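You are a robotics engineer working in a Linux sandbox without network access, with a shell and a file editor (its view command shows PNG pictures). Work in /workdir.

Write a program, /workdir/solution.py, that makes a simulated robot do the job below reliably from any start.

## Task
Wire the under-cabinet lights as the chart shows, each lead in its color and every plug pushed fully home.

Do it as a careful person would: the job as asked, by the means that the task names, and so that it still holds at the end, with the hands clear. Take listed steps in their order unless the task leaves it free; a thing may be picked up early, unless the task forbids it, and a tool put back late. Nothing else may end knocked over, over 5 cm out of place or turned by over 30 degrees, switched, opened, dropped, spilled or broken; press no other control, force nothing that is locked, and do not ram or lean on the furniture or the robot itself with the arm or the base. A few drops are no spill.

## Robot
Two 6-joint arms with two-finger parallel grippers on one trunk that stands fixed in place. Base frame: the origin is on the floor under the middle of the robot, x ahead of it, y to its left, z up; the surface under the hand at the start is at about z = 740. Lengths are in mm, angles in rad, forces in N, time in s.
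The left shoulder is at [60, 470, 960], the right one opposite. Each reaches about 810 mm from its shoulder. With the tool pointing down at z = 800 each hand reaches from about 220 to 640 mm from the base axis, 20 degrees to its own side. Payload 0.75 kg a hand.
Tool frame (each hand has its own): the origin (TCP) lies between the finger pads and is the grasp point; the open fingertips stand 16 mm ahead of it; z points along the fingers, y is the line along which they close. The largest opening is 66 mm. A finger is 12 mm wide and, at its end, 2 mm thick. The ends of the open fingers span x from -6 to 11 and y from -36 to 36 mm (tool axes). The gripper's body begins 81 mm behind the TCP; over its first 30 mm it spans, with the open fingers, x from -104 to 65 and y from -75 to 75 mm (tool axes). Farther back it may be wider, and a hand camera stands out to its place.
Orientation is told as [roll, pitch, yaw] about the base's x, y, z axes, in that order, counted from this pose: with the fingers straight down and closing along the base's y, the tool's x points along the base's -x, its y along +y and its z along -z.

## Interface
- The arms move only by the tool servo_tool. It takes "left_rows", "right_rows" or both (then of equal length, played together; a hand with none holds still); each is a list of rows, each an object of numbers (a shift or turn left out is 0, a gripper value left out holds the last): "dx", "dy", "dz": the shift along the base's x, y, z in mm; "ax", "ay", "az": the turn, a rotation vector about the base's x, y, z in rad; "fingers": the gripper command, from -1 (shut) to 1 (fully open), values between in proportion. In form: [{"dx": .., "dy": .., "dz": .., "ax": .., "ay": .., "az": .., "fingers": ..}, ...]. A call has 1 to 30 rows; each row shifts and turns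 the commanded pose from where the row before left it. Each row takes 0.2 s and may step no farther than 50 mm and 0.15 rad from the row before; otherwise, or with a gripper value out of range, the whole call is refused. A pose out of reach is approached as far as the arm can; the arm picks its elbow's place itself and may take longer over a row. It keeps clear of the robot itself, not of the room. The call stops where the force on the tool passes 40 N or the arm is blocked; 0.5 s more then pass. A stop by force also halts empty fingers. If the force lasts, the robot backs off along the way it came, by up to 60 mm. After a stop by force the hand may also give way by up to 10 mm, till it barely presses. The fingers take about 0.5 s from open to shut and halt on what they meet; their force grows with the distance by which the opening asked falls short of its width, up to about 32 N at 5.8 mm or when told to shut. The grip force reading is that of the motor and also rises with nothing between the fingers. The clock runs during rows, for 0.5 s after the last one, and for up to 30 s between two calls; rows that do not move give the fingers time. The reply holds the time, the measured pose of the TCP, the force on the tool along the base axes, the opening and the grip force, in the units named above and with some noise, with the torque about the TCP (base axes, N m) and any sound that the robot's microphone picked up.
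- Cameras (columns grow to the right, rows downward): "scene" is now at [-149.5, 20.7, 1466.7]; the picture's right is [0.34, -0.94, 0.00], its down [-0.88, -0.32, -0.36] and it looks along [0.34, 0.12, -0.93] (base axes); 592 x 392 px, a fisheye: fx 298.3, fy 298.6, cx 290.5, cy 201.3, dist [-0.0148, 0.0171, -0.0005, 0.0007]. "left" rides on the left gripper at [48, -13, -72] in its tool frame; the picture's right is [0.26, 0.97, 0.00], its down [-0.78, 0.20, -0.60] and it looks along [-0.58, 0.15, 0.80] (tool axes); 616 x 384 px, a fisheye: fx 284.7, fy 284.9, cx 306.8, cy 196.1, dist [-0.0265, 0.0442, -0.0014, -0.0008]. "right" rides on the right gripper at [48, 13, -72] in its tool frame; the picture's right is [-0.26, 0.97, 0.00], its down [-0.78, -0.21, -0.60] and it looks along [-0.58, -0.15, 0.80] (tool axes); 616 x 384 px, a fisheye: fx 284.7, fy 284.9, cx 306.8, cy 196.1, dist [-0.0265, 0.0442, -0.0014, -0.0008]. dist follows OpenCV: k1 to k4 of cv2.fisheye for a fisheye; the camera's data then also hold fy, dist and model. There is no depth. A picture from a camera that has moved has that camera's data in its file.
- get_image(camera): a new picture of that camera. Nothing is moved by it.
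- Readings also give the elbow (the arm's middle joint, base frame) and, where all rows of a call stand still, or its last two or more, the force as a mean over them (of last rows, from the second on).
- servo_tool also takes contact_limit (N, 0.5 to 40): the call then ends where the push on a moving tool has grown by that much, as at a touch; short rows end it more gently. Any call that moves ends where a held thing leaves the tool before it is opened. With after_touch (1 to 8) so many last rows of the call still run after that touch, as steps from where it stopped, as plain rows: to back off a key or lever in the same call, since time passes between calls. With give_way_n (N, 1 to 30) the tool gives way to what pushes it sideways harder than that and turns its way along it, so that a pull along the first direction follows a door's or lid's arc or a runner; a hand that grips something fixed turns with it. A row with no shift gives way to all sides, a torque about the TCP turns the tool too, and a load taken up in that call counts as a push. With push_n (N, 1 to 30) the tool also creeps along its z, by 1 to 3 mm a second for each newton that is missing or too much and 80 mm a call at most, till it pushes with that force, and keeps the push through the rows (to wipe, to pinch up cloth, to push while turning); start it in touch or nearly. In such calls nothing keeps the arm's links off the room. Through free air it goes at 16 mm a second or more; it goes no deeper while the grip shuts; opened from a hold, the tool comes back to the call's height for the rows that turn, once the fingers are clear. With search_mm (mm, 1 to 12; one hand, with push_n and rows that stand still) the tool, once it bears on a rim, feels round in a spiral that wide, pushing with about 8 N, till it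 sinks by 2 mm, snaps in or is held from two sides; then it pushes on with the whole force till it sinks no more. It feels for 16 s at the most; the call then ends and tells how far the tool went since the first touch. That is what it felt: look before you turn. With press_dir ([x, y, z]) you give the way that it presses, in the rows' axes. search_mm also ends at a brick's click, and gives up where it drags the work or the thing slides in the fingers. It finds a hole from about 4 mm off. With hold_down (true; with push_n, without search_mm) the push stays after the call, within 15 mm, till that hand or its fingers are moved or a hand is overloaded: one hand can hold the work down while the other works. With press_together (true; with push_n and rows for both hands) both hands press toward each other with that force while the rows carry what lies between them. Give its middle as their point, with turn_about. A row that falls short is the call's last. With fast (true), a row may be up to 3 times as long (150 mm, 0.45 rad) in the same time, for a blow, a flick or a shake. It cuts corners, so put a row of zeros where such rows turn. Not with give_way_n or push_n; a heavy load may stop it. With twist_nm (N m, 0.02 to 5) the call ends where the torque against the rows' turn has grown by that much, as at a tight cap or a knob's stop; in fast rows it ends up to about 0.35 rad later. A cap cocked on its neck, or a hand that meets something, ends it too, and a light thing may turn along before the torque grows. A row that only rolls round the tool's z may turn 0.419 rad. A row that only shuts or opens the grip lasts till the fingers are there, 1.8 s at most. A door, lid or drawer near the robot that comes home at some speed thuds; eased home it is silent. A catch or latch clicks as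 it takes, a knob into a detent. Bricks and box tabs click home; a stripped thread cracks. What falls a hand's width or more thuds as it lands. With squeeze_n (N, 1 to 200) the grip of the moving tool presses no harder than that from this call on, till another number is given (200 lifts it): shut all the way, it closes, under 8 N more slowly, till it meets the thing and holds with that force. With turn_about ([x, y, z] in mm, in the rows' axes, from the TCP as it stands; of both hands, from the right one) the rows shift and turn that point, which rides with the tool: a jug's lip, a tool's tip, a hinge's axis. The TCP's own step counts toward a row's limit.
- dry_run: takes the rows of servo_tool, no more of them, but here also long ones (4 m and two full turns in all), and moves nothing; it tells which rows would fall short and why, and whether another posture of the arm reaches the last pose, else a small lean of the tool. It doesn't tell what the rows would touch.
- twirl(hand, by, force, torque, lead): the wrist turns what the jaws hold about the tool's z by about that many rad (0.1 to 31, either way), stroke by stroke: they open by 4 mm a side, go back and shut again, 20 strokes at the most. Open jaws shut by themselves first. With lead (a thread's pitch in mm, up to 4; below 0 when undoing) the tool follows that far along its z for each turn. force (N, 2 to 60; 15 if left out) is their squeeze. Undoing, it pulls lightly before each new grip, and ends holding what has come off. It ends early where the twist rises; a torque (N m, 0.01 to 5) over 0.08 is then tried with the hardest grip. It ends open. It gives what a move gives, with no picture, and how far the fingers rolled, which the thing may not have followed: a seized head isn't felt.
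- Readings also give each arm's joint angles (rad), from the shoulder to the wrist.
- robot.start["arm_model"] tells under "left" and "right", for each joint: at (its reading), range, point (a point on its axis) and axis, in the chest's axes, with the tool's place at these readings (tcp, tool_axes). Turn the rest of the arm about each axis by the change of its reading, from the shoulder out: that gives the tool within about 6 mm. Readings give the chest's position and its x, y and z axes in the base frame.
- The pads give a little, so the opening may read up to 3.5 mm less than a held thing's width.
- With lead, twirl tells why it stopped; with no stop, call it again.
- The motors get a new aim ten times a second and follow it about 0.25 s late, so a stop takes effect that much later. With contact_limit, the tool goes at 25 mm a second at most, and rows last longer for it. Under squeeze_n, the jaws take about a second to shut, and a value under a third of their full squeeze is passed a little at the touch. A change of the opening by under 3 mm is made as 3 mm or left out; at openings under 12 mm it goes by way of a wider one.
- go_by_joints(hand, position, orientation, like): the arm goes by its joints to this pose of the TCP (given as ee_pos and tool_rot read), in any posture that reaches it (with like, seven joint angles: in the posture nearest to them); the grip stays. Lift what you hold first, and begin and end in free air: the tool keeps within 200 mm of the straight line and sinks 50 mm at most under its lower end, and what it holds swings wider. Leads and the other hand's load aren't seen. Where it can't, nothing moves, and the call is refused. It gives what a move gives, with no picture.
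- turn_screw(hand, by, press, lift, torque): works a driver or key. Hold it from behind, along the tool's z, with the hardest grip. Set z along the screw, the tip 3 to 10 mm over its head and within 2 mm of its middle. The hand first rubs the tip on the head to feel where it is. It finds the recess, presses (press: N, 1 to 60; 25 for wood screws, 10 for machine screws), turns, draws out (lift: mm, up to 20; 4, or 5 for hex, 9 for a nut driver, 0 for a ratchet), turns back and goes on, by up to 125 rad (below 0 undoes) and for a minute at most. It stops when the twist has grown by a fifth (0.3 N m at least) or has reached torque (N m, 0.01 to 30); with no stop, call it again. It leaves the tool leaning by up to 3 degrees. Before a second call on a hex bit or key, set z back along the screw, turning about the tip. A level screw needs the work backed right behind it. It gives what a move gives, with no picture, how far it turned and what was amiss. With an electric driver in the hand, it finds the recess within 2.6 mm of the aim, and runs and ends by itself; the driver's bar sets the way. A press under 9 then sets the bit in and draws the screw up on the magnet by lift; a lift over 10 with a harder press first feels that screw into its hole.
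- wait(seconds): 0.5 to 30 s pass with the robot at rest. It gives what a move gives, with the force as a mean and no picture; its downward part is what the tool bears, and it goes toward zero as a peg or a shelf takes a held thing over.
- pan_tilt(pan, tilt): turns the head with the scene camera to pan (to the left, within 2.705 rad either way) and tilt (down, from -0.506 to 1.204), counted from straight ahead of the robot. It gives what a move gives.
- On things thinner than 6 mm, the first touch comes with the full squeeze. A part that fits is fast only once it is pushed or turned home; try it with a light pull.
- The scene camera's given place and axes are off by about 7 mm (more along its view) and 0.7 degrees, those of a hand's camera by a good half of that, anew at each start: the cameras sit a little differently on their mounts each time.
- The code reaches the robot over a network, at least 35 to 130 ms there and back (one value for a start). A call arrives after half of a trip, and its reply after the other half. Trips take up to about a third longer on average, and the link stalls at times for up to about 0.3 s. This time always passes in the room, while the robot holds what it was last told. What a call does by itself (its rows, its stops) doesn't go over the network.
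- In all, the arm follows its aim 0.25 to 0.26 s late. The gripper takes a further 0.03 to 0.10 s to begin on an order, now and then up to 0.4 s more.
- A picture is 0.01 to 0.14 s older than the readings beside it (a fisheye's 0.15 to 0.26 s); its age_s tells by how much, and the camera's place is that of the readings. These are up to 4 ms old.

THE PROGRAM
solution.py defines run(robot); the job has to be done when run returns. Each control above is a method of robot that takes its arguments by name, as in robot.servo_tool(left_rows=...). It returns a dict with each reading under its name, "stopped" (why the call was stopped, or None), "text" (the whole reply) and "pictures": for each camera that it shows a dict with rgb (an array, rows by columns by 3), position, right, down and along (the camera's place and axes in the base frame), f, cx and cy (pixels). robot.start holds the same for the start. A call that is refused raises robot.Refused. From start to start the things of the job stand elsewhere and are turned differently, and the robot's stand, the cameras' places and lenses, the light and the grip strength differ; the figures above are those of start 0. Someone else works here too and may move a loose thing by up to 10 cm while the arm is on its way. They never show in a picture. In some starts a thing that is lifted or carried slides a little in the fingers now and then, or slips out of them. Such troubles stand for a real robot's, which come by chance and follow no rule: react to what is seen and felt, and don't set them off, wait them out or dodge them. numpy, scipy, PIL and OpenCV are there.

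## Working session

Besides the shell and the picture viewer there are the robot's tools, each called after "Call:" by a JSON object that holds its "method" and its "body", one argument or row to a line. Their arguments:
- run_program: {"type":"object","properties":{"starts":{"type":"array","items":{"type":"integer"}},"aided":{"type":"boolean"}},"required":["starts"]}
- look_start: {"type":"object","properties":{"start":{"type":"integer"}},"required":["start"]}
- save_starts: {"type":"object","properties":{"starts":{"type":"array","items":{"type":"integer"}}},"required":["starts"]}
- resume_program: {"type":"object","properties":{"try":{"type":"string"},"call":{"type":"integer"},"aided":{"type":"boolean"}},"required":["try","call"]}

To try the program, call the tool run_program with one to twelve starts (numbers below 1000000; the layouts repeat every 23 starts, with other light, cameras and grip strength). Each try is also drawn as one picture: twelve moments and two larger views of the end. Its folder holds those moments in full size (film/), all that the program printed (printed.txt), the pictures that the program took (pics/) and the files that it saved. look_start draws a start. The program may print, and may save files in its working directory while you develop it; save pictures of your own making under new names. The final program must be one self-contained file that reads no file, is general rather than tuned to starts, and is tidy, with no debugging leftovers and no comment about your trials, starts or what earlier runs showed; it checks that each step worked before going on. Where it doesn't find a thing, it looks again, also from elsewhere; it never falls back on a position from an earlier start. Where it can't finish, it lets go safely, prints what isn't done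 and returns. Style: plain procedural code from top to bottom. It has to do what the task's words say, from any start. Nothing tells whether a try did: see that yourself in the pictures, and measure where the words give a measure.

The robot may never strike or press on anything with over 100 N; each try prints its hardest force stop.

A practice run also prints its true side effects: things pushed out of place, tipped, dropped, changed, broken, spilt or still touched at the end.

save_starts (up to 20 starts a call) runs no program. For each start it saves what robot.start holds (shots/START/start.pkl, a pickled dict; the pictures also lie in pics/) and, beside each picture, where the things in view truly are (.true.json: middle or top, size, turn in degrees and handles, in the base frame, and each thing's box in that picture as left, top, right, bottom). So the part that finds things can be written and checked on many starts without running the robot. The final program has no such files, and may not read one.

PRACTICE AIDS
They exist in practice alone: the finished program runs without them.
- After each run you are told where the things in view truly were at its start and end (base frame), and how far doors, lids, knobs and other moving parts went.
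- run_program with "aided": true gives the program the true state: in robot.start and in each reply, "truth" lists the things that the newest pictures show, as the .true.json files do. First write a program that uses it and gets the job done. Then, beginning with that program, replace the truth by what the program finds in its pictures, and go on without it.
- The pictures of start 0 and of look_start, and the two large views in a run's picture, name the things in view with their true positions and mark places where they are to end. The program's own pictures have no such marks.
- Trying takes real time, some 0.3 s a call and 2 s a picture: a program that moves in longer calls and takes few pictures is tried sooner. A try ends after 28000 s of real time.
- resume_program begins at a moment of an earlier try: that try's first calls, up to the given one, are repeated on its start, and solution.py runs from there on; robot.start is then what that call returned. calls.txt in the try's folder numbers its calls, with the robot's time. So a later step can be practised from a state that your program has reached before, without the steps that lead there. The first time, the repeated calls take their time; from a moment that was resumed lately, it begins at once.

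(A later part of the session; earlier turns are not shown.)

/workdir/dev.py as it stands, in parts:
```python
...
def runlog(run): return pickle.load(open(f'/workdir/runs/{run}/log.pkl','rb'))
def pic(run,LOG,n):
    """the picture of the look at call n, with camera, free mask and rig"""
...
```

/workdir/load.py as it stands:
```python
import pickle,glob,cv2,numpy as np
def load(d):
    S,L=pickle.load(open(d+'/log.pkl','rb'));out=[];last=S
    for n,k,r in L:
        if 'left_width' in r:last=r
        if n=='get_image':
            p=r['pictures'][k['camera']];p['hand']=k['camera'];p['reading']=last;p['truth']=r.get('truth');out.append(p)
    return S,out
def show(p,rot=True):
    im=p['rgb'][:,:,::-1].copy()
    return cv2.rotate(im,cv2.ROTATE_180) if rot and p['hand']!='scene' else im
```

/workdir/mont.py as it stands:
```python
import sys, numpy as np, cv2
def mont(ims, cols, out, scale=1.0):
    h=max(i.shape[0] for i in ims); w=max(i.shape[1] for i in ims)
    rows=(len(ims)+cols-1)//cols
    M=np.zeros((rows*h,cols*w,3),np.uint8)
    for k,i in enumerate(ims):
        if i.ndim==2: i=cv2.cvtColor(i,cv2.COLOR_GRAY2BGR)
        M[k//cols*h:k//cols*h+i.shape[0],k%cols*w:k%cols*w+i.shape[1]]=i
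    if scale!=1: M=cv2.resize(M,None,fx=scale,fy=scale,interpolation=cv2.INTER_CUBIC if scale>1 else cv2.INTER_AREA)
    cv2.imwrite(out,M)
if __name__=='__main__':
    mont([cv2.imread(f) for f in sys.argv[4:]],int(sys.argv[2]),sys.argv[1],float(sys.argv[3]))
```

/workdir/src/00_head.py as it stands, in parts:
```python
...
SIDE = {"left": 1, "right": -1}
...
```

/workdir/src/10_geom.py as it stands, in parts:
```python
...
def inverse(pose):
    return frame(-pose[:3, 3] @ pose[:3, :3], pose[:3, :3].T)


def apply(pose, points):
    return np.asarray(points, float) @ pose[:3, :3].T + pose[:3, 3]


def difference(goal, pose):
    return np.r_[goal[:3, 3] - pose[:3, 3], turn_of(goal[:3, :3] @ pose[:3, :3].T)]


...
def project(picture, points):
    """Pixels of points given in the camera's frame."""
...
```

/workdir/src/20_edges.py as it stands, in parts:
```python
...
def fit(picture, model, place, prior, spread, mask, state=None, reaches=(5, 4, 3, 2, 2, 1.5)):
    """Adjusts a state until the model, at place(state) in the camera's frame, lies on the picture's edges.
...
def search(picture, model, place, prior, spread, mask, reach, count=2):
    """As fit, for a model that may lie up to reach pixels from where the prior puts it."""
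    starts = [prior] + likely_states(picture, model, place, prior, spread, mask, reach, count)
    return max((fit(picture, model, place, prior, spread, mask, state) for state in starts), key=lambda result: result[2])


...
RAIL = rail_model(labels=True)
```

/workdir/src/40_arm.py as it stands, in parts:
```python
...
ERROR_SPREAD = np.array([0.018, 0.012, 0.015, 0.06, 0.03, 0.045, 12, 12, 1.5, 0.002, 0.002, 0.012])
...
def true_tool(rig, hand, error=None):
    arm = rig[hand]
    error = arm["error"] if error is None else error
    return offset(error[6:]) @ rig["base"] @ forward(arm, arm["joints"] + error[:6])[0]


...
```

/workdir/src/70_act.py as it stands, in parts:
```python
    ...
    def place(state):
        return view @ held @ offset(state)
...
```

View /workdir/v/a.png

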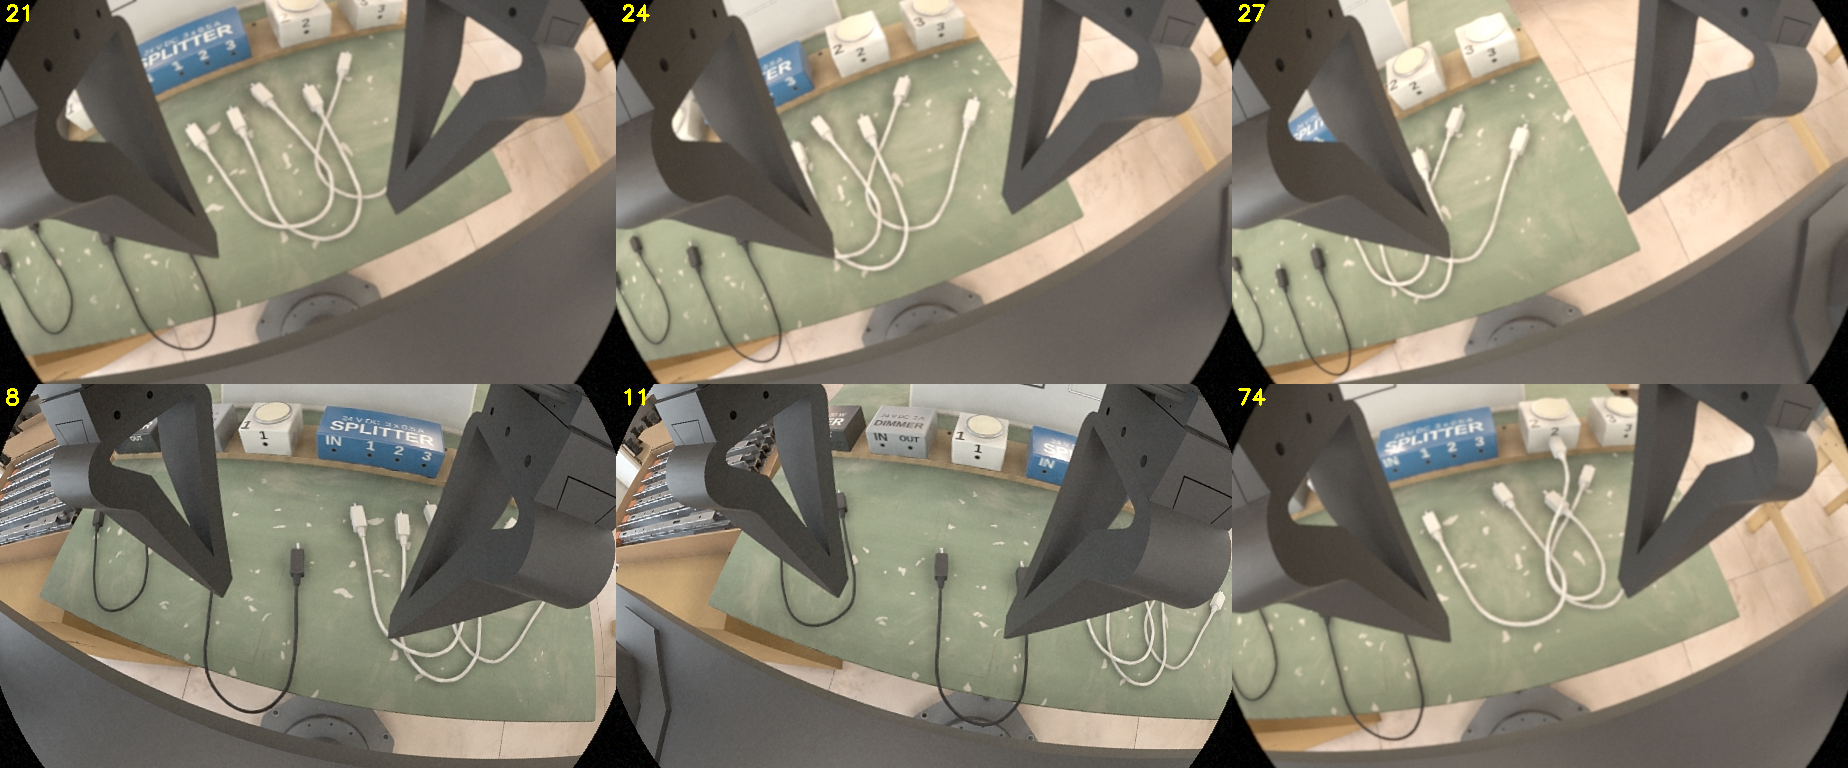

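```bash
cd /workdir && cat > t19.py <<'E'
from dev import *
for run in sorted(glob.glob('runs/01[56]_*')):
    S,LOG=runlog(run[5:]);e=[x for x in LOG if x[0]=='look'][-1]
    print(run[5:],*[(e[3][h]['error']/ERROR_SPREAD).round(1) for h in SIDE])
run='016_start12';S,LOG=runlog(run);final=[x for x in LOG if x[0]=='look' and x[1]==74][-1][4]
for n in (21,24,27):
    p,rig=pic(run,LOG,n);h='right';place=lambda er:inverse(true_tool(rig,h,er)@rig[h]['mount'])
    print(n,difference(true_tool(rig,h,final),true_tool(rig,h,np.zeros(12))),project(p,apply(place(final),[0,-100,0])),project(p,apply(place(np.zeros(12)),[0,-100,0])))
    sp=np.diag(ERROR_SPREAD**2)
    print(' from truth',fit(p,RAIL,place,np.zeros(12),sp,p['free'],final)[2:])
    for k,reach,count in ((1,55,8),(1,55,20),(1.5,70,8),(1.5,70,16)):
        t=time.time();r=search(p,RAIL,place,np.zeros(12),sp*k*k,p['free'],reach,count);print(' ',k,reach,count,r[2:],time.time()-t)
E
python3 t19.py
```

```text
015_start0 [-0.5 -0.3  0.2  0.8 -1.2  0.6  0.3  0.8 -0.1 -0.2  0.3 -0.1] [-0.1  0.7 -0.5 -0.7  0.8 -0.6  0.4  0.7  0.6 -1.   0.1 -0.3]
015_start1 [ 1.6  0.4 -0.6 -1.3 -0.7 -0.8 -0.3 -0.4 -0.6  0.3 -0.  -0.6] [-0.7  0.6 -0.6  0.   0.3 -0.2 -0.2 -0.1  0.  -0.6 -0.4 -0.5]
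015_start2 [-0.9 -0.1 -0.1  0.5 -0.5  0.3  0.3  1.   0.1 -0.1  0.2  0.1] [-1.   0.6 -1.   1.1  1.1  0.2  1.2  0.5  0.3  0.5 -0.4 -0.4]
015_start3 [ 0.9 -0.1  0.8 -0.9 -0.8  0.5 -1.2 -0.9  1.2  1.1 -0.7  0.6] [-0.1 -0.2 -0.1  0.4 -0.2  0.5 -1.  -1.  -0.1 -0.2 -0.3 -0.2]
016_start10 [ 0.2  0.1 -0.  -0.8  0.9 -1.6  1.2  1.3 -0.3 -0.   0.1 -1.5] [-0.4  0.4 -1.2  0.2  0.9  1.   1.1  1.8 -0.4  0.9  0.6 -0.8]
016_start11 [-0.3 -0.4  0.3  0.7 -0.4  0.2 -1.3  1.6  0.  -0.5  0.2 -0.1] [ 0.5 -0.2  0.5 -0.5 -1.  -0.8 -1.8  1.1  0.3 -0.7 -0.1 -1.2]
016_start12 [-0.3  0.   0.   0.4  0.1 -0.9  1.6 -0.2  0.3  0.9 -1.  -0.5] [-2.9 -0.6 -0.5  2.8 -1.3 -0.6  0.6 -1.3 -0.   0.9 -0.2 -1.3]
016_start13 [-0.3 -0.5  0.9  0.4 -0.3  0.2  1.  -0.5  0.8  1.3 -0.7  0.1] [-0.5  0.1 -0.1  0.1 -1.  -0.5 -0.  -0.5  0.2 -0.6 -0.  -0. ]
016_start4 [-0.5 -0.2  0.1  0.5 -0.6 -0.3  0.6 -0.1  0.   0.1  0.3  0. ] [-0.5  0.9 -1.2 -0.   0.   0.5  0.4 -0.1  0.6 -0.8  0.5 -0.1]
016_start5 [ 1.4  0.2 -0.1 -1.3 -1.2 -0.7 -0.6 -0.  -0.5  1.  -0.1 -0.5] [ 0.5  0.2  0.1 -0.8 -1.1  0.3 -0.7  0.4  0.  -0.8 -0.6 -0.2]
016_start6 [ 0.3  0.3 -0.4 -0.4 -1.  -0.7  0.5  0.4 -0.2  0.3  0.5 -0.5] [-0.1  0.  -0.1 -0.5  0.9 -0.2  1.   1.  -0.3 -0.3 -0.4  0. ]
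016_start7 [-0.5 -0.3  0.   0.6 -0.8 -0.3 -1.3  0.9 -0.3 -0.3 -0.3  0.7] [-0.4  0.5 -1.   1.1 -0.3  0.4 -0.8 -0.1  0.1 -0.1 -0.1 -0.6]
016_start8 [ 1.6  0.4  0.1 -1.9 -0.   0.2 -1.1 -1.1  0.2  1.9 -0.9  0.1] [ 0.3  0.9 -1.3 -0.5  1.1  1.6 -1.1 -0.4  0.2 -0.6  0.3 -0.2]
016_start9 [ 0.7  0.1  0.  -0.7 -1.2  1.6 -0.6  1.1  0.   0.2  0.  -0.6] [-0.2 -0.   0.3  0.  -0.1 -0.4 -0.2  1.2  0.6 -0.6 -0.4 -0.9]
21 [ 5.42  4.42 11.02  0.13  0.11 -0.09] [357.49 338.29] [354.79 321.64]
 from truth (np.float64(219.14579958450952), np.float64(0.7228955948689081))
  1 55 8 (np.float64(96.32575272962133), np.float64(0.3177494729659288)) 0.21607351303100586
  1 55 20 (np.float64(96.32575272962133), np.float64(0.3177494729659288)) 0.41693973541259766
  1.5 70 8 (np.float64(229.88546207565366), np.float64(0.7580724223434581)) 0.301593542098999
  1.5 70 16 (np.float64(229.88546207565366), np.float64(0.7580724223434581)) 0.44515347480773926
24 [ 5.53  6.69 10.48  0.13  0.09 -0.11] [414.4 304.4] [415.39 301.75]
 from truth (np.float64(142.25), np.float64(0.7399219765929779))
  1 55 8 (np.float64(86.08793948575794), np.float64(0.44931074888182637)) 0.19210410118103027
  1 55 20 (np.float64(144.48459742079896), np.float64(0.7515453701992144)) 0.3891167640686035
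  1.5 70 8 (np.float64(144.90289239548142), np.float64(0.7537211568035445)) 0.22193098068237305
  1.5 70 16 (np.float64(144.90289239548142), np.float64(0.7537211568035445)) 0.35457444190979004
27 [ 6.3   8.74  9.38  0.14  0.06 -0.12] [469.71 268.1 ] [477.25 282.16]
 from truth (np.float64(101.0), np.float64(0.7698170731707316))
  1 55 8 (np.float64(70.3858986537571), np.float64(0.5270378034725351)) 0.15799999237060547
  1 55 20 (np.float64(70.3858986537571), np.float64(0.5270378034725351)) 0.3464162349700928
  1.5 70 8 (np.float64(103.39680717464685), np.float64(0.7733493431162813)) 0.2093815803527832
  1.5 70 16 (np.float64(103.39680717464685), np.float64(0.7733493431162813)) 0.33831167221069336
```

```bash
cd /workdir && cat build.sh && wc -l src/*.py && cat src/00_head.py src/10_geom.py src/20_edges.py
```

```text
#!/bin/bash
# dev build with tracing; "./build.sh final" strips trace lines
cd /workdir
if [ "$1" = final ]; then cat src/*.py | grep -v '^ *trace(' > solution.py; else cat src/*.py dbg.py > solution.py; fi
python3 -c "import solution" && wc -l solution.py
   50 src/00_head.py
   76 src/10_geom.py
  177 src/20_edges.py
   52 src/25_fingers.py
   26 src/30_rail.py
  182 src/40_arm.py
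   94 src/50_plug.py
  121 src/55_cable.py
  104 src/60_plan.py
  247 src/70_act.py
   88 src/80_main.py
 1217 total
"""Wire the under-cabinet lights: find each lead, take its plugs one by one and push them into their sockets."""
import itertools

import cv2
import numpy as np

TABLE_Z = 740.0
SOCKET_Z = 772.0
UP = np.array([0.0, 0.0, 1.0])
TOOL_DOWN = np.diag([-1.0, 1.0, -1.0])
SIDE = {"left": 1, "right": -1}

# The rail's frame has its origin in the splitter's socket 1, x into the sockets, y to the left, z up.
# Each device: its right and left end, its colour, and its sockets as label: y.
DEVICES = {
    "driver": (318, 428, (35, 35, 35), {"OUT": 353}),
    "dimmer": (201, 285, (105, 105, 105), {"IN": 263, "OUT": 223}),
    "light 1": (99, 167, (165, 160, 150), {"1": 133}),
    "splitter": (-89, 65, (22, 55, 90), {"IN": 44, "1": 0, "2": -34, "3": -68}),
    "light 2": (-196, -128, (165, 160, 150), {"2": -162}),
    "light 3": (-302, -234, (165, 160, 150), {"3": -268}),
}
DEVICE_BOTTOM, DEVICE_TOP, DEVICE_DEPTH = -19.0, 25.5, 63.0
BENCH, BENCH_NEAR, BENCH_RIGHT, BENCH_LEFT = TABLE_Z - SOCKET_Z, -275.0, -330.0, 450.0
BODY, PIN_TIP = 14.0, 23.0  # from the middle of a plug's body to its ends and to its pin's tip
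CHART = [
    ("black", ("driver", "OUT"), ("dimmer", "IN")),
    ("black", ("dimmer", "OUT"), ("splitter", "IN")),
    ("white", ("light 1", "1"), ("splitter", "1")),
    ("white", ("splitter", "2"), ("light 2", "2")),
    ("white", ("splitter", "3"), ("light 3", "3")),
]
# Outlines of the labels over the sockets, clockwise, in mm to the right of and above the socket.
LABELS = {
    "IN": [[(-8.8, 8.9), (-8.8, 21.9), (-6.2, 21.9), (-6.2, 8.9)],
           [(-3.2, 8.9), (-3.2, 21.9), (0, 21.9), (5.8, 12.2), (5.8, 21.9), (8.2, 21.9), (8.2, 8.9), (4.9, 8.9),
            (-0.8, 18.7), (-0.8, 8.9)]],
    "OUT": [[(-13.3, 15.6), (-12.3, 19), (-8.9, 20.4), (-5.4, 19), (-4.4, 15.6), (-5.5, 12.3), (-8.9, 11), (-12.3, 12.3)],
            [(-11.4, 15.6), (-10.8, 13.3), (-8.9, 12.5), (-6.9, 13.3), (-6.3, 15.6), (-6.9, 18), (-8.9, 18.9), (-10.8, 18)],
            [(-2.9, 20.2), (-1.1, 20.2), (-1.1, 13.8), (0.9, 12.5), (2.9, 13.8), (2.9, 20.2), (4.9, 20.2), (4.9, 13.8),
             (3.7, 11.7), (1, 10.9), (-1.8, 11.7), (-2.9, 13.8)],
            [(6, 20.2), (13.4, 20.2), (13.4, 18.7), (10.6, 18.7), (10.6, 11.1), (8.8, 11.1), (8.8, 18.7), (6, 18.7)]],
    "1": [[(-4.3, 8.9), (-4.3, 10.8), (-1, 10.8), (-1, 19.7), (-4.2, 17.9), (-4.2, 19.9), (-0.9, 21.9), (1.6, 21.9),
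           (1.6, 10.8), (4.6, 10.8), (4.6, 8.9)]],
    "2": [[(-4.9, 8.9), (-4.9, 10.8), (-3.4, 13.1), (0.9, 16.9), (1.6, 18.6), (-0.2, 20.1), (-2.1, 18.2), (-4.7, 18.4),
           (-3.2, 21.3), (-0.2, 22.1), (3, 21.2), (4.2, 18.4), (3.2, 15.7), (-1.9, 11), (4.4, 11), (4.4, 8.9)]],
    "3": [[(-4.9, 12.4), (-2.3, 12.6), (-0.2, 10.8), (1.9, 12.6), (0.8, 14.3), (-1.5, 14.5), (-1.5, 16.6), (0.6, 16.9),
           (1.6, 18.4), (-0.2, 20.1), (-2.1, 18.4), (-4.7, 18.6), (-3.2, 21.3), (-0.2, 22.1), (3, 21.3), (4.2, 18.7),
           (2.1, 15.6), (4.6, 12.5), (3.3, 9.6), (-0.2, 8.6), (-3.5, 9.6)]],
}


# ---------------------------------------------------------------- geometry

def unit(v):
    v = np.asarray(v, float)
    return v / (np.linalg.norm(v, axis=-1, keepdims=True) + 1e-12)


def turn(vector):
    return cv2.Rodrigues(np.array(vector, float))[0]


def turn_of(matrix):
    """The rotation vector of a rotation by less than half a turn."""
    axis = np.array([matrix[2, 1] - matrix[1, 2], matrix[0, 2] - matrix[2, 0], matrix[1, 0] - matrix[0, 1]]) / 2
    return unit(axis) * np.arctan2(np.linalg.norm(axis), (np.trace(matrix) - 1) / 2)


def frame(position=(0, 0, 0), rotation=np.eye(3)):
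    pose = np.eye(4)
    pose[:3, :3], pose[:3, 3] = rotation, position
    return pose


def offset(six):
    return frame(six[:3], turn(six[3:]))


def posed(position, yaw=0.0, roll=0.0, pitch=0.0):
    """A frame turned by yaw, then rolled about its x, then with its x raised by pitch."""
    return frame(position, turn([0, 0, yaw]) @ turn([roll, 0, 0]) @ turn([0, -pitch, 0]))


def inverse(pose):
    return frame(-pose[:3, 3] @ pose[:3, :3], pose[:3, :3].T)


def apply(pose, points):
    return np.asarray(points, float) @ pose[:3, :3].T + pose[:3, 3]


def difference(goal, pose):
    return np.r_[goal[:3, 3] - pose[:3, 3], turn_of(goal[:3, :3] @ pose[:3, :3].T)]


def shifted(pose, shift):
    return frame(pose[:3, 3] + shift, pose[:3, :3])


def wrapped(angle):
    return (angle + np.pi) % (2 * np.pi) - np.pi


def squared(matrix):
    u, _, v = np.linalg.svd(matrix)
    return u @ v


def camera_frame(picture):
    return frame(picture["position"], squared(np.array([picture["right"], picture["down"], picture["along"]]).T))


def project(picture, points):
    """Pixels of points given in the camera's frame."""
    radius = np.hypot(points[..., 0], points[..., 1]) + 1e-9
    angle = np.arctan2(radius, points[..., 2])
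    k, a2 = picture["dist"], np.minimum(angle, 1.5) ** 2
    scale = angle * (1 + a2 * (k[0] + a2 * (k[1] + a2 * (k[2] + a2 * k[3])))) / radius
    return np.stack([picture["cx"] + picture["f"] * scale * points[..., 0],
                     picture["cy"] + picture["fy"] * scale * points[..., 1]], -1)


def sample(image, pixels):
    """The image's values at an array of pixels of shape (rows, columns, 2); zero outside."""
    return cv2.remap(image, pixels.astype(np.float32), None, cv2.INTER_LINEAR)


# ---------------------------------------------------------------- edge models and their fit to a picture
# An edge model has one row a point: place (3), tangent (3), outward direction (3), radius, the least cosine between
# the outward direction and the silhouette's, the colour step on going outward (3), and a weight.

def edge(start, end, outward, step, spacing, radius=0.0, cosine=-1.0, weight=1.0):
    start, end = np.array(start, float), np.array(end, float)
    count = max(1, round(np.linalg.norm(end - start) / spacing))
    points = start + (end - start) * ((np.arange(count) + 0.5) / count)[:, None]
    rest = np.r_[unit(end - start), unit(outward), radius, cosine, unit(step), weight]
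    return np.c_[points, np.tile(rest, (count, 1))]


def box_edges(low, high, radius, spacing, style):
    """The twelve edges of a rounded box; style(outward) gives an edge's colour step and weight."""
    low, high, edges = np.array(low) + radius, np.array(high) - radius, []
    for outward in itertools.product((-1, 0, 1), repeat=3):
        if np.abs(outward).sum() == 2:
            step, weight = style(outward)
            if weight:
                sign = np.array(outward)
                edges.append(edge(np.where(sign > 0, high, low), np.where(sign < 0, low, high), sign, step, spacing,
                                  radius, 0.7, weight))
    return edges


def printed_edges(outline, y, step, weight):
    points = [np.array([0, y - right, up]) for right, up in outline]
    return [edge(a, b, np.cross(b - a, [1, 0, 0]), step, 2.2, weight=weight)
            for a, b in zip(points, points[1:] + points[:1])]


def rail_model(labels):
    wood, bench, edges = np.array([125, 92, 58]), np.array([85, 98, 70]), []
    for right, left, colour, sockets in DEVICES.values():
        def style(outward):
            if outward[2] == 1:
                return bench - colour, 0.1 * (not labels)
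            return wood - colour, 0.25 * (outward[0] == -1 or outward[2] == -1)
        edges += box_edges([0, right, DEVICE_BOTTOM], [DEVICE_DEPTH, left, DEVICE_TOP], 2.0, 4.0, style)
        for label, y in sockets.items():
            if labels:
                ink = np.ones(3) * (1 if colour[0] > 80 else -1)
                for outline in LABELS[label]:
                    edges += printed_edges(outline, y, ink, 1.0)
                hole = [(3.2 * np.sin(a), 3.2 * np.cos(a)) for a in np.arange(14) * np.pi / 7]
                edges += printed_edges(hole, y, np.ones(3), 2.0)
    edges.append(edge([-1, -316, -32], [-1, 442, -32], [0, 0, -1], [-1, 0, 0.1], 7.0, weight=0.15))
    return np.vstack(edges)


def seen_edges(picture, model, pose, mask):
    """The model's edge points in view: rows, places in the camera's frame, pixels and outward normals in the picture."""
    rotation = pose[:3, :3].T
    points, tangent, outward = apply(pose, model[:, :3]), model[:, 3:6] @ rotation, model[:, 6:9] @ rotation
    side = unit(np.cross(tangent, points))
    cosine = (side * outward).sum(1)
    side *= np.sign(cosine)[:, None]
    points = points + side * model[:, 9:10]
    pixels = project(picture, points)
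    along = unit(project(picture, points + 0.1 * tangent) - pixels)
    normal = np.c_[along[:, 1], -along[:, 0]]
    normal *= np.sign(((project(picture, points + 0.1 * side) - pixels) * normal).sum(1))[:, None]
    keep = (np.abs(cosine) > model[:, 10]) & (points[:, 2] > 0) & (sample(mask, pixels[None])[0] > 0.99)
    return model[keep], points[keep], pixels[keep], normal[keep]


def edge_offsets(picture, rows, pixels, normal, reach):
    """How far along its normal each edge lies from where it is expected, and how clear it is (0 to 1)."""
    steps = np.arange(-reach - 1.0, reach + 1.01, 0.5)
    line = pixels[:, None] + steps[None, :, None] * normal[:, None]
    sideways = np.c_[normal[:, 1], -normal[:, 0]][:, None]
    profiles = np.array([sample(picture["smooth"], line + k * sideways) for k in (-1, 0, 1)])
    slopes = profiles[:, :, 2:] - profiles[:, :, :-2]
    slope = np.einsum("nsc,nc->ns", slopes.mean(0), rows[:, 11:14])
    skew = np.abs(np.einsum("nsc,nc->ns", (profiles[2] - profiles[0])[:, 1:-1], rows[:, 11:14])) / 2
    steps = steps[2:-2]
    middle, before, after = slope[:, 1:-1], slope[:, :-2], slope[:, 2:]
    peak = (middle >= before) & (middle > after) & (middle > 1.5 * skew[:, 1:-1])
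    merit = peak * np.sqrt(middle.clip(0)) * np.exp(-0.7 * (steps / reach) ** 2)
    index = np.arange(len(rows)), merit.argmax(1)
    fine = (before - after)[index] / np.minimum(2 * (before + after - 2 * middle)[index], -1e-6)
    clear = peak[index] * np.clip(middle[index] / picture["faint"] - 0.5, 0, 1)
    return steps[index[1]] + 0.5 * fine.clip(-0.5, 0.5), clear


def pose_slopes(place, state):
    """The pose that place gives for the state, and its change with each entry of the state."""
    pose = place(state)
    return pose, np.array([difference(place(state + step), pose) for step in np.eye(len(state)) * 1e-5]).T / 1e-5


def fit(picture, model, place, prior, spread, mask, state=None, reaches=(5, 4, 3, 2, 2, 1.5)):
    """Adjusts a state until the model, at place(state) in the camera's frame, lies on the picture's edges.

    Returns the state, its covariance, the weight of the edges found and their share of those in view."""
    state = np.array(prior if state is None else state, float)
    knowledge, covariance, found, share = np.linalg.inv(spread), spread, 0.0, 0.0
    for reach in reaches:
        pose, slopes = pose_slopes(place, state)
        rows, points, pixels, normal = seen_edges(picture, model, pose, mask)
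        if len(rows) < 6:
            return state, spread, 0.0, 0.0
        miss, clear = edge_offsets(picture, rows, pixels, normal, reach)
        push = np.stack([((project(picture, points + step) - pixels) * normal).sum(1) for step in np.eye(3) * 0.01], 1) * 100
        jacobian = np.c_[push, np.cross(points - pose[:3, 3], push)] @ slopes
        change = np.zeros(len(state))
        for tolerance in (reach, reach / 2, reach / 3, reach / 3):
            rest = miss - jacobian @ change
            weight = clear * rows[:, 14] / (1 + (rest / tolerance) ** 2) ** 2
            weight = weight / (0.3 + 0.008 * weight.sum())
            covariance = np.linalg.inv(knowledge + jacobian.T @ (weight[:, None] * jacobian))
            change = covariance @ (jacobian.T @ (weight * miss) + knowledge @ (prior - state))
        state = state + change
        found = (clear * rows[:, 14] * (np.abs(miss - jacobian @ change) < 1.0)).sum()
        share = found / rows[:, 14].sum()
    return state, covariance, found, share


def likely_states(picture, model, place, prior, spread, mask, reach, count):
    """Slides the model over the picture, a little turned and scaled as the spread allows; the best few states."""
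    pose, slopes = pose_slopes(place, prior)
    rows, points, pixels, normal = seen_edges(picture, model, pose, mask)
    if len(rows) < 6:
        return []
    pick = slice(None, None, 1 + len(rows) // 220)
    rows, points, pixels, normal = rows[pick], points[pick], pixels[pick], normal[pick]
    push = np.stack([project(picture, points + step) - pixels for step in np.eye(3) * 0.01], 2) * 100
    flow = np.concatenate([push, np.cross((points - pose[:3, 3])[:, None], push)], 2) @ slopes
    root = np.linalg.cholesky(spread)
    mean_flow = flow.mean(0) @ root
    slide = root @ np.linalg.pinv(mean_flow)
    still = root @ (np.eye(len(prior)) - np.linalg.pinv(mean_flow) @ mean_flow)
    _, sizes, modes = np.linalg.svd(flow.reshape(-1, len(prior)) @ still / np.sqrt(len(rows)), full_matrices=False)
    levels = [np.linspace(-2, 2, 2 * n + 1) if n else [0] for n in np.minimum(sizes[:2] / 1.3, (9, 2)[:len(sizes)]).astype(int)]
    margin, options = reach + 2, []
    blurred = cv2.GaussianBlur(picture["smooth"], (0, 0), 1.0)
    gradient = np.dstack([cv2.Sobel(blurred, -1, 1, 0), cv2.Sobel(blurred, -1, 0, 1)]) * mask[..., None] / (8 * picture["faint"])
    gradient = np.pad(gradient, ((margin, margin), (margin, margin), (0, 0)))
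    filters = (normal[:, :, None] * rows[:, None, 11:14]).reshape(-1, 6).astype(np.float32)
    grid = np.stack(np.meshgrid(*[np.arange(-reach, reach + 1)] * 2), -1)
    penalty = np.einsum("yxi,ij,yxj->yx", grid, np.linalg.inv(mean_flow @ mean_flow.T + np.eye(2)), grid)
    for level in itertools.product(*levels):
        state = prior + still @ (np.array(level) @ modes[:2])
        corners = np.round(pixels + flow @ (state - prior)).astype(int).clip(0, np.array(mask.shape[::-1]) - 1) + 2
        score = np.zeros(penalty.shape, np.float32)
        for (u, v), weights, weight in zip(corners, filters, np.sqrt(rows[:, 14])):
            score += np.float32(weight) * (gradient[v:v + 2 * reach + 1, u:u + 2 * reach + 1] @ weights).clip(-0.5, 1)
        score -= (0.3 * (penalty + np.sum(np.square(level)))).astype(np.float32)
        peaks = np.argwhere(score == cv2.dilate(score, np.ones((9, 9))))
        options += [(score[v, u], state + slide @ grid[v, u]) for v, u in peaks]
    best = []
    for _, state in sorted(options, key=lambda option: -option[0])[:300]:
        if len(best) < count and all(np.linalg.norm(flow @ (state - other), axis=1).mean() > 4 for other in best):
            best.append(state)
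    return best


def search(picture, model, place, prior, spread, mask, reach, count=2):
    """As fit, for a model that may lie up to reach pixels from where the prior puts it."""
    starts = [prior] + likely_states(picture, model, place, prior, spread, mask, reach, count)
    return max((fit(picture, model, place, prior, spread, mask, state) for state in starts), key=lambda result: result[2])


def prepared(picture):
    picture = dict(picture, smooth=cv2.GaussianBlur(picture["rgb"].astype(np.float32), (0, 0), 0.6))
    picture["faint"] = max(3.0, 0.04 * float(np.percentile(picture["smooth"], 75)))
    rows, columns = np.indices(picture["rgb"].shape[:2])
    inside = np.hypot(columns - picture["cx"], rows - picture["cy"]) < 300
    inside[:4] = inside[-4:] = inside[:, :4] = inside[:, -4:] = False
    picture["inside"] = inside.astype(np.float32)
    return picture


RAIL_OUTLINE = rail_model(labels=False)
RAIL = rail_model(labels=True)
```

```bash
cd /workdir && cat src/25_fingers.py src/30_rail.py src/40_arm.py
```

```text
# ---------------------------------------------------------------- the fingers in the hand's camera
# Points of a finger are given as x, distance outward from its pad, and z, in the tool's frame.

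FINGER_EDGES = [((8.14, 0, 16), (-1.53, 0, 16), (0, -1, 1), 1.0),
                ((-1.53, 0, 16), (-22.76, 5.66, -45), (-1, -1, 0), 3.0),
                ((8.14, 2.71, 16), (17.82, 21, -30), (1, 1, 0), 3.0)]
FINGER_PARTS = [
    [(8.2, 0, 16), (-1.5, 0, 16), (8.2, 2.8, 16), (-27, 6.9, -57), (-23, 7.5, -63), (19, 8, -60), (19.8, 6, -39), (19.8, 24.5, -38)],
    [(17 + 10.5 * np.cos(a), u, -50 + 10.5 * np.sin(a)) for a in np.arange(12) * np.pi / 6 for u in (7, 27)],
    [(x, u, z) for x in (-19, 19.5) for u in (8, 27) for z in (-57, -84)],
]


def on_finger(point, side, width):
    return np.array([point[0], side * (width / 2 + point[1]), point[2]])


def finger_model(width):
    return np.vstack([edge(on_finger(start, side, width), on_finger(end, side, width), on_finger(outward, side, 0), np.ones(3), spacing)
                      for side in (1, -1) for start, end, outward, spacing in FINGER_EDGES])


def without(picture, mask, pose, solids, margin):
    """The mask less the convex solids, given by their corners in a frame that has this pose in the camera's."""
    hidden = np.zeros(mask.shape, np.uint8)
    for solid in solids:
        points = apply(pose, solid)
        points = points[points[:, 2] > 0.5]
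        if len(points) > 2:
            outline = points[cv2.convexHull((points[:, :2] / points[:, 2:]).astype(np.float32), returnPoints=False)[:, 0]]
            outline = np.linspace(outline, np.roll(outline, -1, 0), 16, axis=1).reshape(-1, 3)
            cv2.fillPoly(hidden, [np.round(project(picture, outline)).astype(np.int32)], 1)
    return mask * (1 - cv2.dilate(hidden, cv2.getStructuringElement(cv2.MORPH_ELLIPSE, (2 * margin + 1,) * 2)))


def corners(*spans):
    return np.array(list(itertools.product(*spans)), float)


def gripper_solids(width):
    fingers = [[on_finger(point, side, width) for point in part] for part in FINGER_PARTS for side in (1, -1)]
    return fingers + [corners((-60, 12), (-75, 75), (-81, -90))]


def mount_from_fingers(picture, given, width):
    """The camera's frame in the tool's, from where the open fingers show; None if they are not made out."""
    spread = np.diag([4, 4, 7, 0.007, 0.007, 0.007]) ** 2
    state, _, _, share = search(picture, finger_model(width), lambda state: inverse(given @ offset(state)), np.zeros(6), spread,
                                picture["inside"], 45, 4)
    return given @ offset(state) if share > 0.7 else None


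# ---------------------------------------------------------------- the rail with the devices

def plan_view(picture, camera, image, corner, shape, scale, height):
    """The image as seen from above on a level plane: row and column count steps of scale mm in x and y from the corner."""
    rows, columns = np.indices(shape)
    points = np.stack([corner[0] + rows * scale, corner[1] + columns * scale, np.full(shape, height)], -1)
    return sample(image, project(picture, apply(inverse(camera), points)))


def rail_in_scene(picture):
    """The rail's frame as the head's camera sees it, found by the blue splitter; None if it is not in view."""
    camera, corner, scale = camera_frame(picture), np.array([300.0, -500.0]), 3.0
    view = plan_view(picture, camera, picture["smooth"], corner, (180, 334), scale, SOCKET_Z + DEVICE_TOP)
    blue = ((view[..., 2] - view[..., 0]) / (view.sum(2) + 30) > 0.05).astype(np.uint8)
    _, _, blobs, middles = cv2.connectedComponentsWithStats(cv2.morphologyEx(blue, cv2.MORPH_CLOSE, np.ones((7, 7))))
    best = (15.0, None)
    for blob, middle in zip(blobs[1:], middles[1:]):
        for yaw in (-0.12, 0.0, 0.12) * int(blob[4] * scale ** 2 > 3500):
            def place(state):
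                return inverse(camera) @ posed([*state[:2], SOCKET_Z], state[2]) @ frame([-18, 12, 0])
            prior = np.r_[corner + middle[::-1] * scale, yaw]
            state, _, found, _ = search(picture, RAIL_OUTLINE, place, prior, np.diag([15, 15, 0.05]) ** 2, picture["inside"], 12)
            best = max(best, (found, camera @ place(state)), key=lambda option: option[0])
    return best[1]


# ---------------------------------------------------------------- the arms
# From here on poses are in the rail's frame. An arm's error holds six joint offsets and the offset of its base.

JOINTS = [0, 1, 3, 4, 5, 6]
FRICTION = np.array([0.0025, 0.017, 0.005, 0.002, 0.004, 0.004])
STIFFNESS = np.array([175, 200, 220, 55, 130, 20]) * 1000.0  # N mm a radian
ERROR_SPREAD = np.array([0.018, 0.012, 0.015, 0.06, 0.03, 0.045, 12, 12, 1.5, 0.002, 0.002, 0.012])


def read_pose(reply, hand):
    roll, pitch, yaw = reply[hand + "_tool_rot"]
    return frame(reply[hand + "_ee_pos"], turn([0, 0, yaw]) @ turn([0, pitch, 0]) @ turn([roll, 0, 0]) @ TOOL_DOWN)


def new_arm(start, hand):
    model, chest = start["arm_model"][hand], frame(start["chest position"], np.transpose(start["chest axes"]))
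    return {"at": np.array(model["at"])[JOINTS], "limits": np.array(model["range"])[JOINTS],
            "points": apply(chest, model["point"])[JOINTS], "axes": unit(np.array(model["axis"])[JOINTS] @ chest[:3, :3].T),
            "home": chest @ frame(model["tcp"], squared(np.transpose(model["tool_axes"]))),
            "given": inverse(read_pose(start, hand)) @ camera_frame(start["pictures"][hand]), "mount": None, "located": False,
            "aim": read_pose(start, hand), "friction": FRICTION.copy(), "way": np.zeros(6),
            "joints": np.array(model["at"])[JOINTS], "error": np.zeros(12), "spread": np.diag(ERROR_SPREAD ** 2)}


def forward(arm, joints):
    """The tool's pose in the robot's frame, and its change with each joint."""
    chain, points, axes = np.eye(4), [], []
    for point, axis, angle in zip(arm["points"], arm["axes"], joints - arm["at"]):
        points.append(apply(chain, point))
        axes.append(chain[:3, :3] @ axis)
        rotation = turn(axis * angle)
        chain = chain @ frame(point - rotation @ point, rotation)
    pose = chain @ arm["home"]
    return pose, np.vstack([np.cross(axes, pose[:3, 3] - points).T, np.transpose(axes)])


def backward(arm, goal, joints):
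    """The joints, near those given, that bring the tool closest to the goal, and by how many mm it falls short."""
    scale = np.array([1, 1, 1, 200, 200, 200])
    for _ in range(30):
        pose, jacobian = forward(arm, joints)
        miss, jacobian = difference(goal, pose) * scale, jacobian * scale[:, None]
        step = np.linalg.solve(jacobian.T @ jacobian + 4 * np.eye(6), jacobian.T @ miss)
        if np.abs(step).max() < 1e-5:
            break
        joints = np.clip(joints + step * min(1, 0.4 / np.abs(step).max()), *arm["limits"].T)
    return joints, np.linalg.norm(miss)


def true_tool(rig, hand, error=None):
    arm = rig[hand]
    error = arm["error"] if error is None else error
    return offset(error[6:]) @ rig["base"] @ forward(arm, arm["joints"] + error[:6])[0]


def joints_for(rig, hand, goal, near):
    arm = rig[hand]
    joints, short = backward(arm, inverse(offset(arm["error"][6:]) @ rig["base"]) @ goal, near + arm["error"][:6])
    return joints - arm["error"][:6], short


def note_pose(arm, pose, near):
    """Takes up a new reading; the arm's error is less certain the farther it has moved."""
    joints = backward(arm, pose, near)[0]
    moved = joints - arm["joints"]
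    way = np.where(np.abs(moved) > 0.0015, np.sign(moved), arm["way"])
    arm["spread"] = arm["spread"] + np.diag(np.r_[0.006 ** 2 * np.abs(moved).mean() + 0.002 ** 2 * (way != arm["way"]), np.zeros(6)])
    arm["joints"], arm["way"] = joints, way


def play(rig, hand, aims, fingers=None, **options):
    """Takes the commanded pose through the aims, given in the robot's frame. Returns why it stopped, if it did."""
    arm, rows = rig[hand], []
    for aim in aims:
        change = difference(aim, arm["aim"])
        count = int(max(np.linalg.norm(change[:3]) / 45, np.linalg.norm(change[3:]) / 0.14)) + 1
        row = dict(zip(("dx", "dy", "dz", "ax", "ay", "az"), map(float, change / count)))
        rows += [row if fingers is None else dict(row, fingers=fingers)] * count
        arm["aim"] = aim
    for first in range(0, len(rows), 30):
        reply = rig["reply"] = rig["robot"].servo_tool(**{hand + "_rows": rows[first:first + 30]}, **options)
        note_pose(arm, read_pose(reply, hand), np.array(reply[hand + "_joint angles"])[JOINTS])
        rig["heard"] += str(reply.get("heard") or "")
        if reply["stopped"]:
            arm["aim"] = read_pose(reply, hand)
            break
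    return reply["stopped"]


def between(start, goal, step):
    change = difference(goal, start)
    count = int(max(np.linalg.norm(change[:3]), 280 * np.linalg.norm(change[3:])) / step) + 1
    return [frame(start[:3, 3] + change[:3] * share, turn(change[3:] * share) @ start[:3, :3])
            for share in np.arange(1, count + 1) / count]


def move(rig, hand, *goals, step=28.0, learn=0.7, fingers=None, **options):
    """Goes through the goals on straight lines. Each joint is led by as much as its friction holds it back.

    What the joints miss the last goal by tells where the commanded pose really lies; in touch, learn has to be 0."""
    arm, aims = rig[hand], []
    joints, way = arm["joints"], arm["way"]
    for start, goal in zip((true_tool(rig, hand),) + goals, goals):
        for pose in between(start, goal, step):
            before, joints = joints, joints_for(rig, hand, pose, joints)[0]
            moving = np.abs(joints - before) > 0.0005
            way = np.where(moving, np.sign(joints - before), way)
            lead = arm["friction"] * way * np.where(moving, 1, 0.5)
            aims.append(forward(arm, joints + lead)[0])
    stopped = play(rig, hand, aims, fingers, **options)
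    miss = arm["joints"] - joints
    if learn and not stopped and np.abs(miss).max() < 0.08:
        arm["aim"] = forward(arm, joints + lead + learn * miss)[0]
        arm["friction"] = np.clip(arm["friction"] - 0.12 * (miss * way * moving).clip(-0.004, 0.004), 0.5 * FRICTION, 1.6 * FRICTION)
    trace("move", hand, rig, goals[-1], miss, way * moving)
    return stopped


def press(rig, hand, goal, force, point):
    """Aims so far beyond the goal that the soft joints make the tool push with this force at this point of it."""
    arm = rig[hand]
    joints = joints_for(rig, hand, goal, arm["joints"])[0]
    pose, jacobian = forward(arm, joints)
    force = force @ rig["base"][:3, :3]
    way = np.tanh(2000 * np.linalg.lstsq(jacobian, np.r_[unit(force), 0, 0, 0], rcond=1e-4)[0])
    torques = jacobian.T @ np.r_[force, np.cross(pose[:3, :3] @ point, force)]
    return play(rig, hand, [forward(arm, joints + arm["friction"] * way + torques / STIFFNESS)[0]] * 2)


def ease_off(rig, hand):
    play(rig, hand, [forward(rig[hand], rig[hand]["joints"])[0]] * 2)


def off_by(rig, hand, goal):
    miss = difference(goal, true_tool(rig, hand))
    return np.linalg.norm(miss[:3]) + 20 * np.linalg.norm(miss[3:])


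def settle(rig, hand, goal, tolerance, tries=4, **options):
    for _ in range(tries):
        if move(rig, hand, goal, **options) or off_by(rig, hand, goal) < tolerance:
            break
    return off_by(rig, hand, goal) < tolerance


def set_fingers(rig, hand, opening):
    play(rig, hand, [rig[hand]["aim"]] * 2, fingers=opening / 33 - 1)
    return rig["reply"][hand + "_width"]


def locate(rig, hand, picture, held=None):
    """Gives the picture its true camera. Where it shows enough of the rail, the arm's error is corrected by it."""
    arm, picture, width = rig[hand], prepared(picture), rig["reply"][hand + "_width"]
    note_pose(arm, camera_frame(picture) @ inverse(arm["given"]), arm["joints"])
    if arm["mount"] is None:
        arm["mount"] = mount_from_fingers(picture, arm["given"], width)
    mount = arm["given"] if arm["mount"] is None else arm["mount"]

    def place(error):
        return inverse(true_tool(rig, hand, error) @ mount)
    mask = picture["free"] = without(picture, picture["inside"], inverse(mount), gripper_solids(width), 3)
    mask = without(picture, mask, place(arm["error"]), [apply(pose, PLUG_SOLID) for pose in rig["plugged"].values()], 2)
    if held is not None:
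        mask = without(picture, mask, inverse(mount) @ held, [PLUG_SOLID], 3)
    searches = [(arm["spread"], 14, 2, 20, 0.5)] * arm["located"] + [(np.diag(ERROR_SPREAD ** 2), 55, 8, 90, 0.6)]
    for spread, reach, count, least, least_share in searches:
        error, spread, found, share = search(picture, RAIL, place, arm["error"], spread, mask, reach, count)
        picture["located"] = found > least and share > least_share
        trace("look", hand, rig, picture, found, share, error)
        if picture["located"]:
            arm["error"], arm["spread"], arm["located"] = error, spread, True
        if picture["located"] or found <= 120 * share:
            break
    picture["camera"] = true_tool(rig, hand) @ mount
    return picture


def look(rig, hand, held=None):
    play(rig, hand, [rig[hand]["aim"]])
    return locate(rig, hand, rig["robot"].get_image(camera=hand)["pictures"][hand], held)
```

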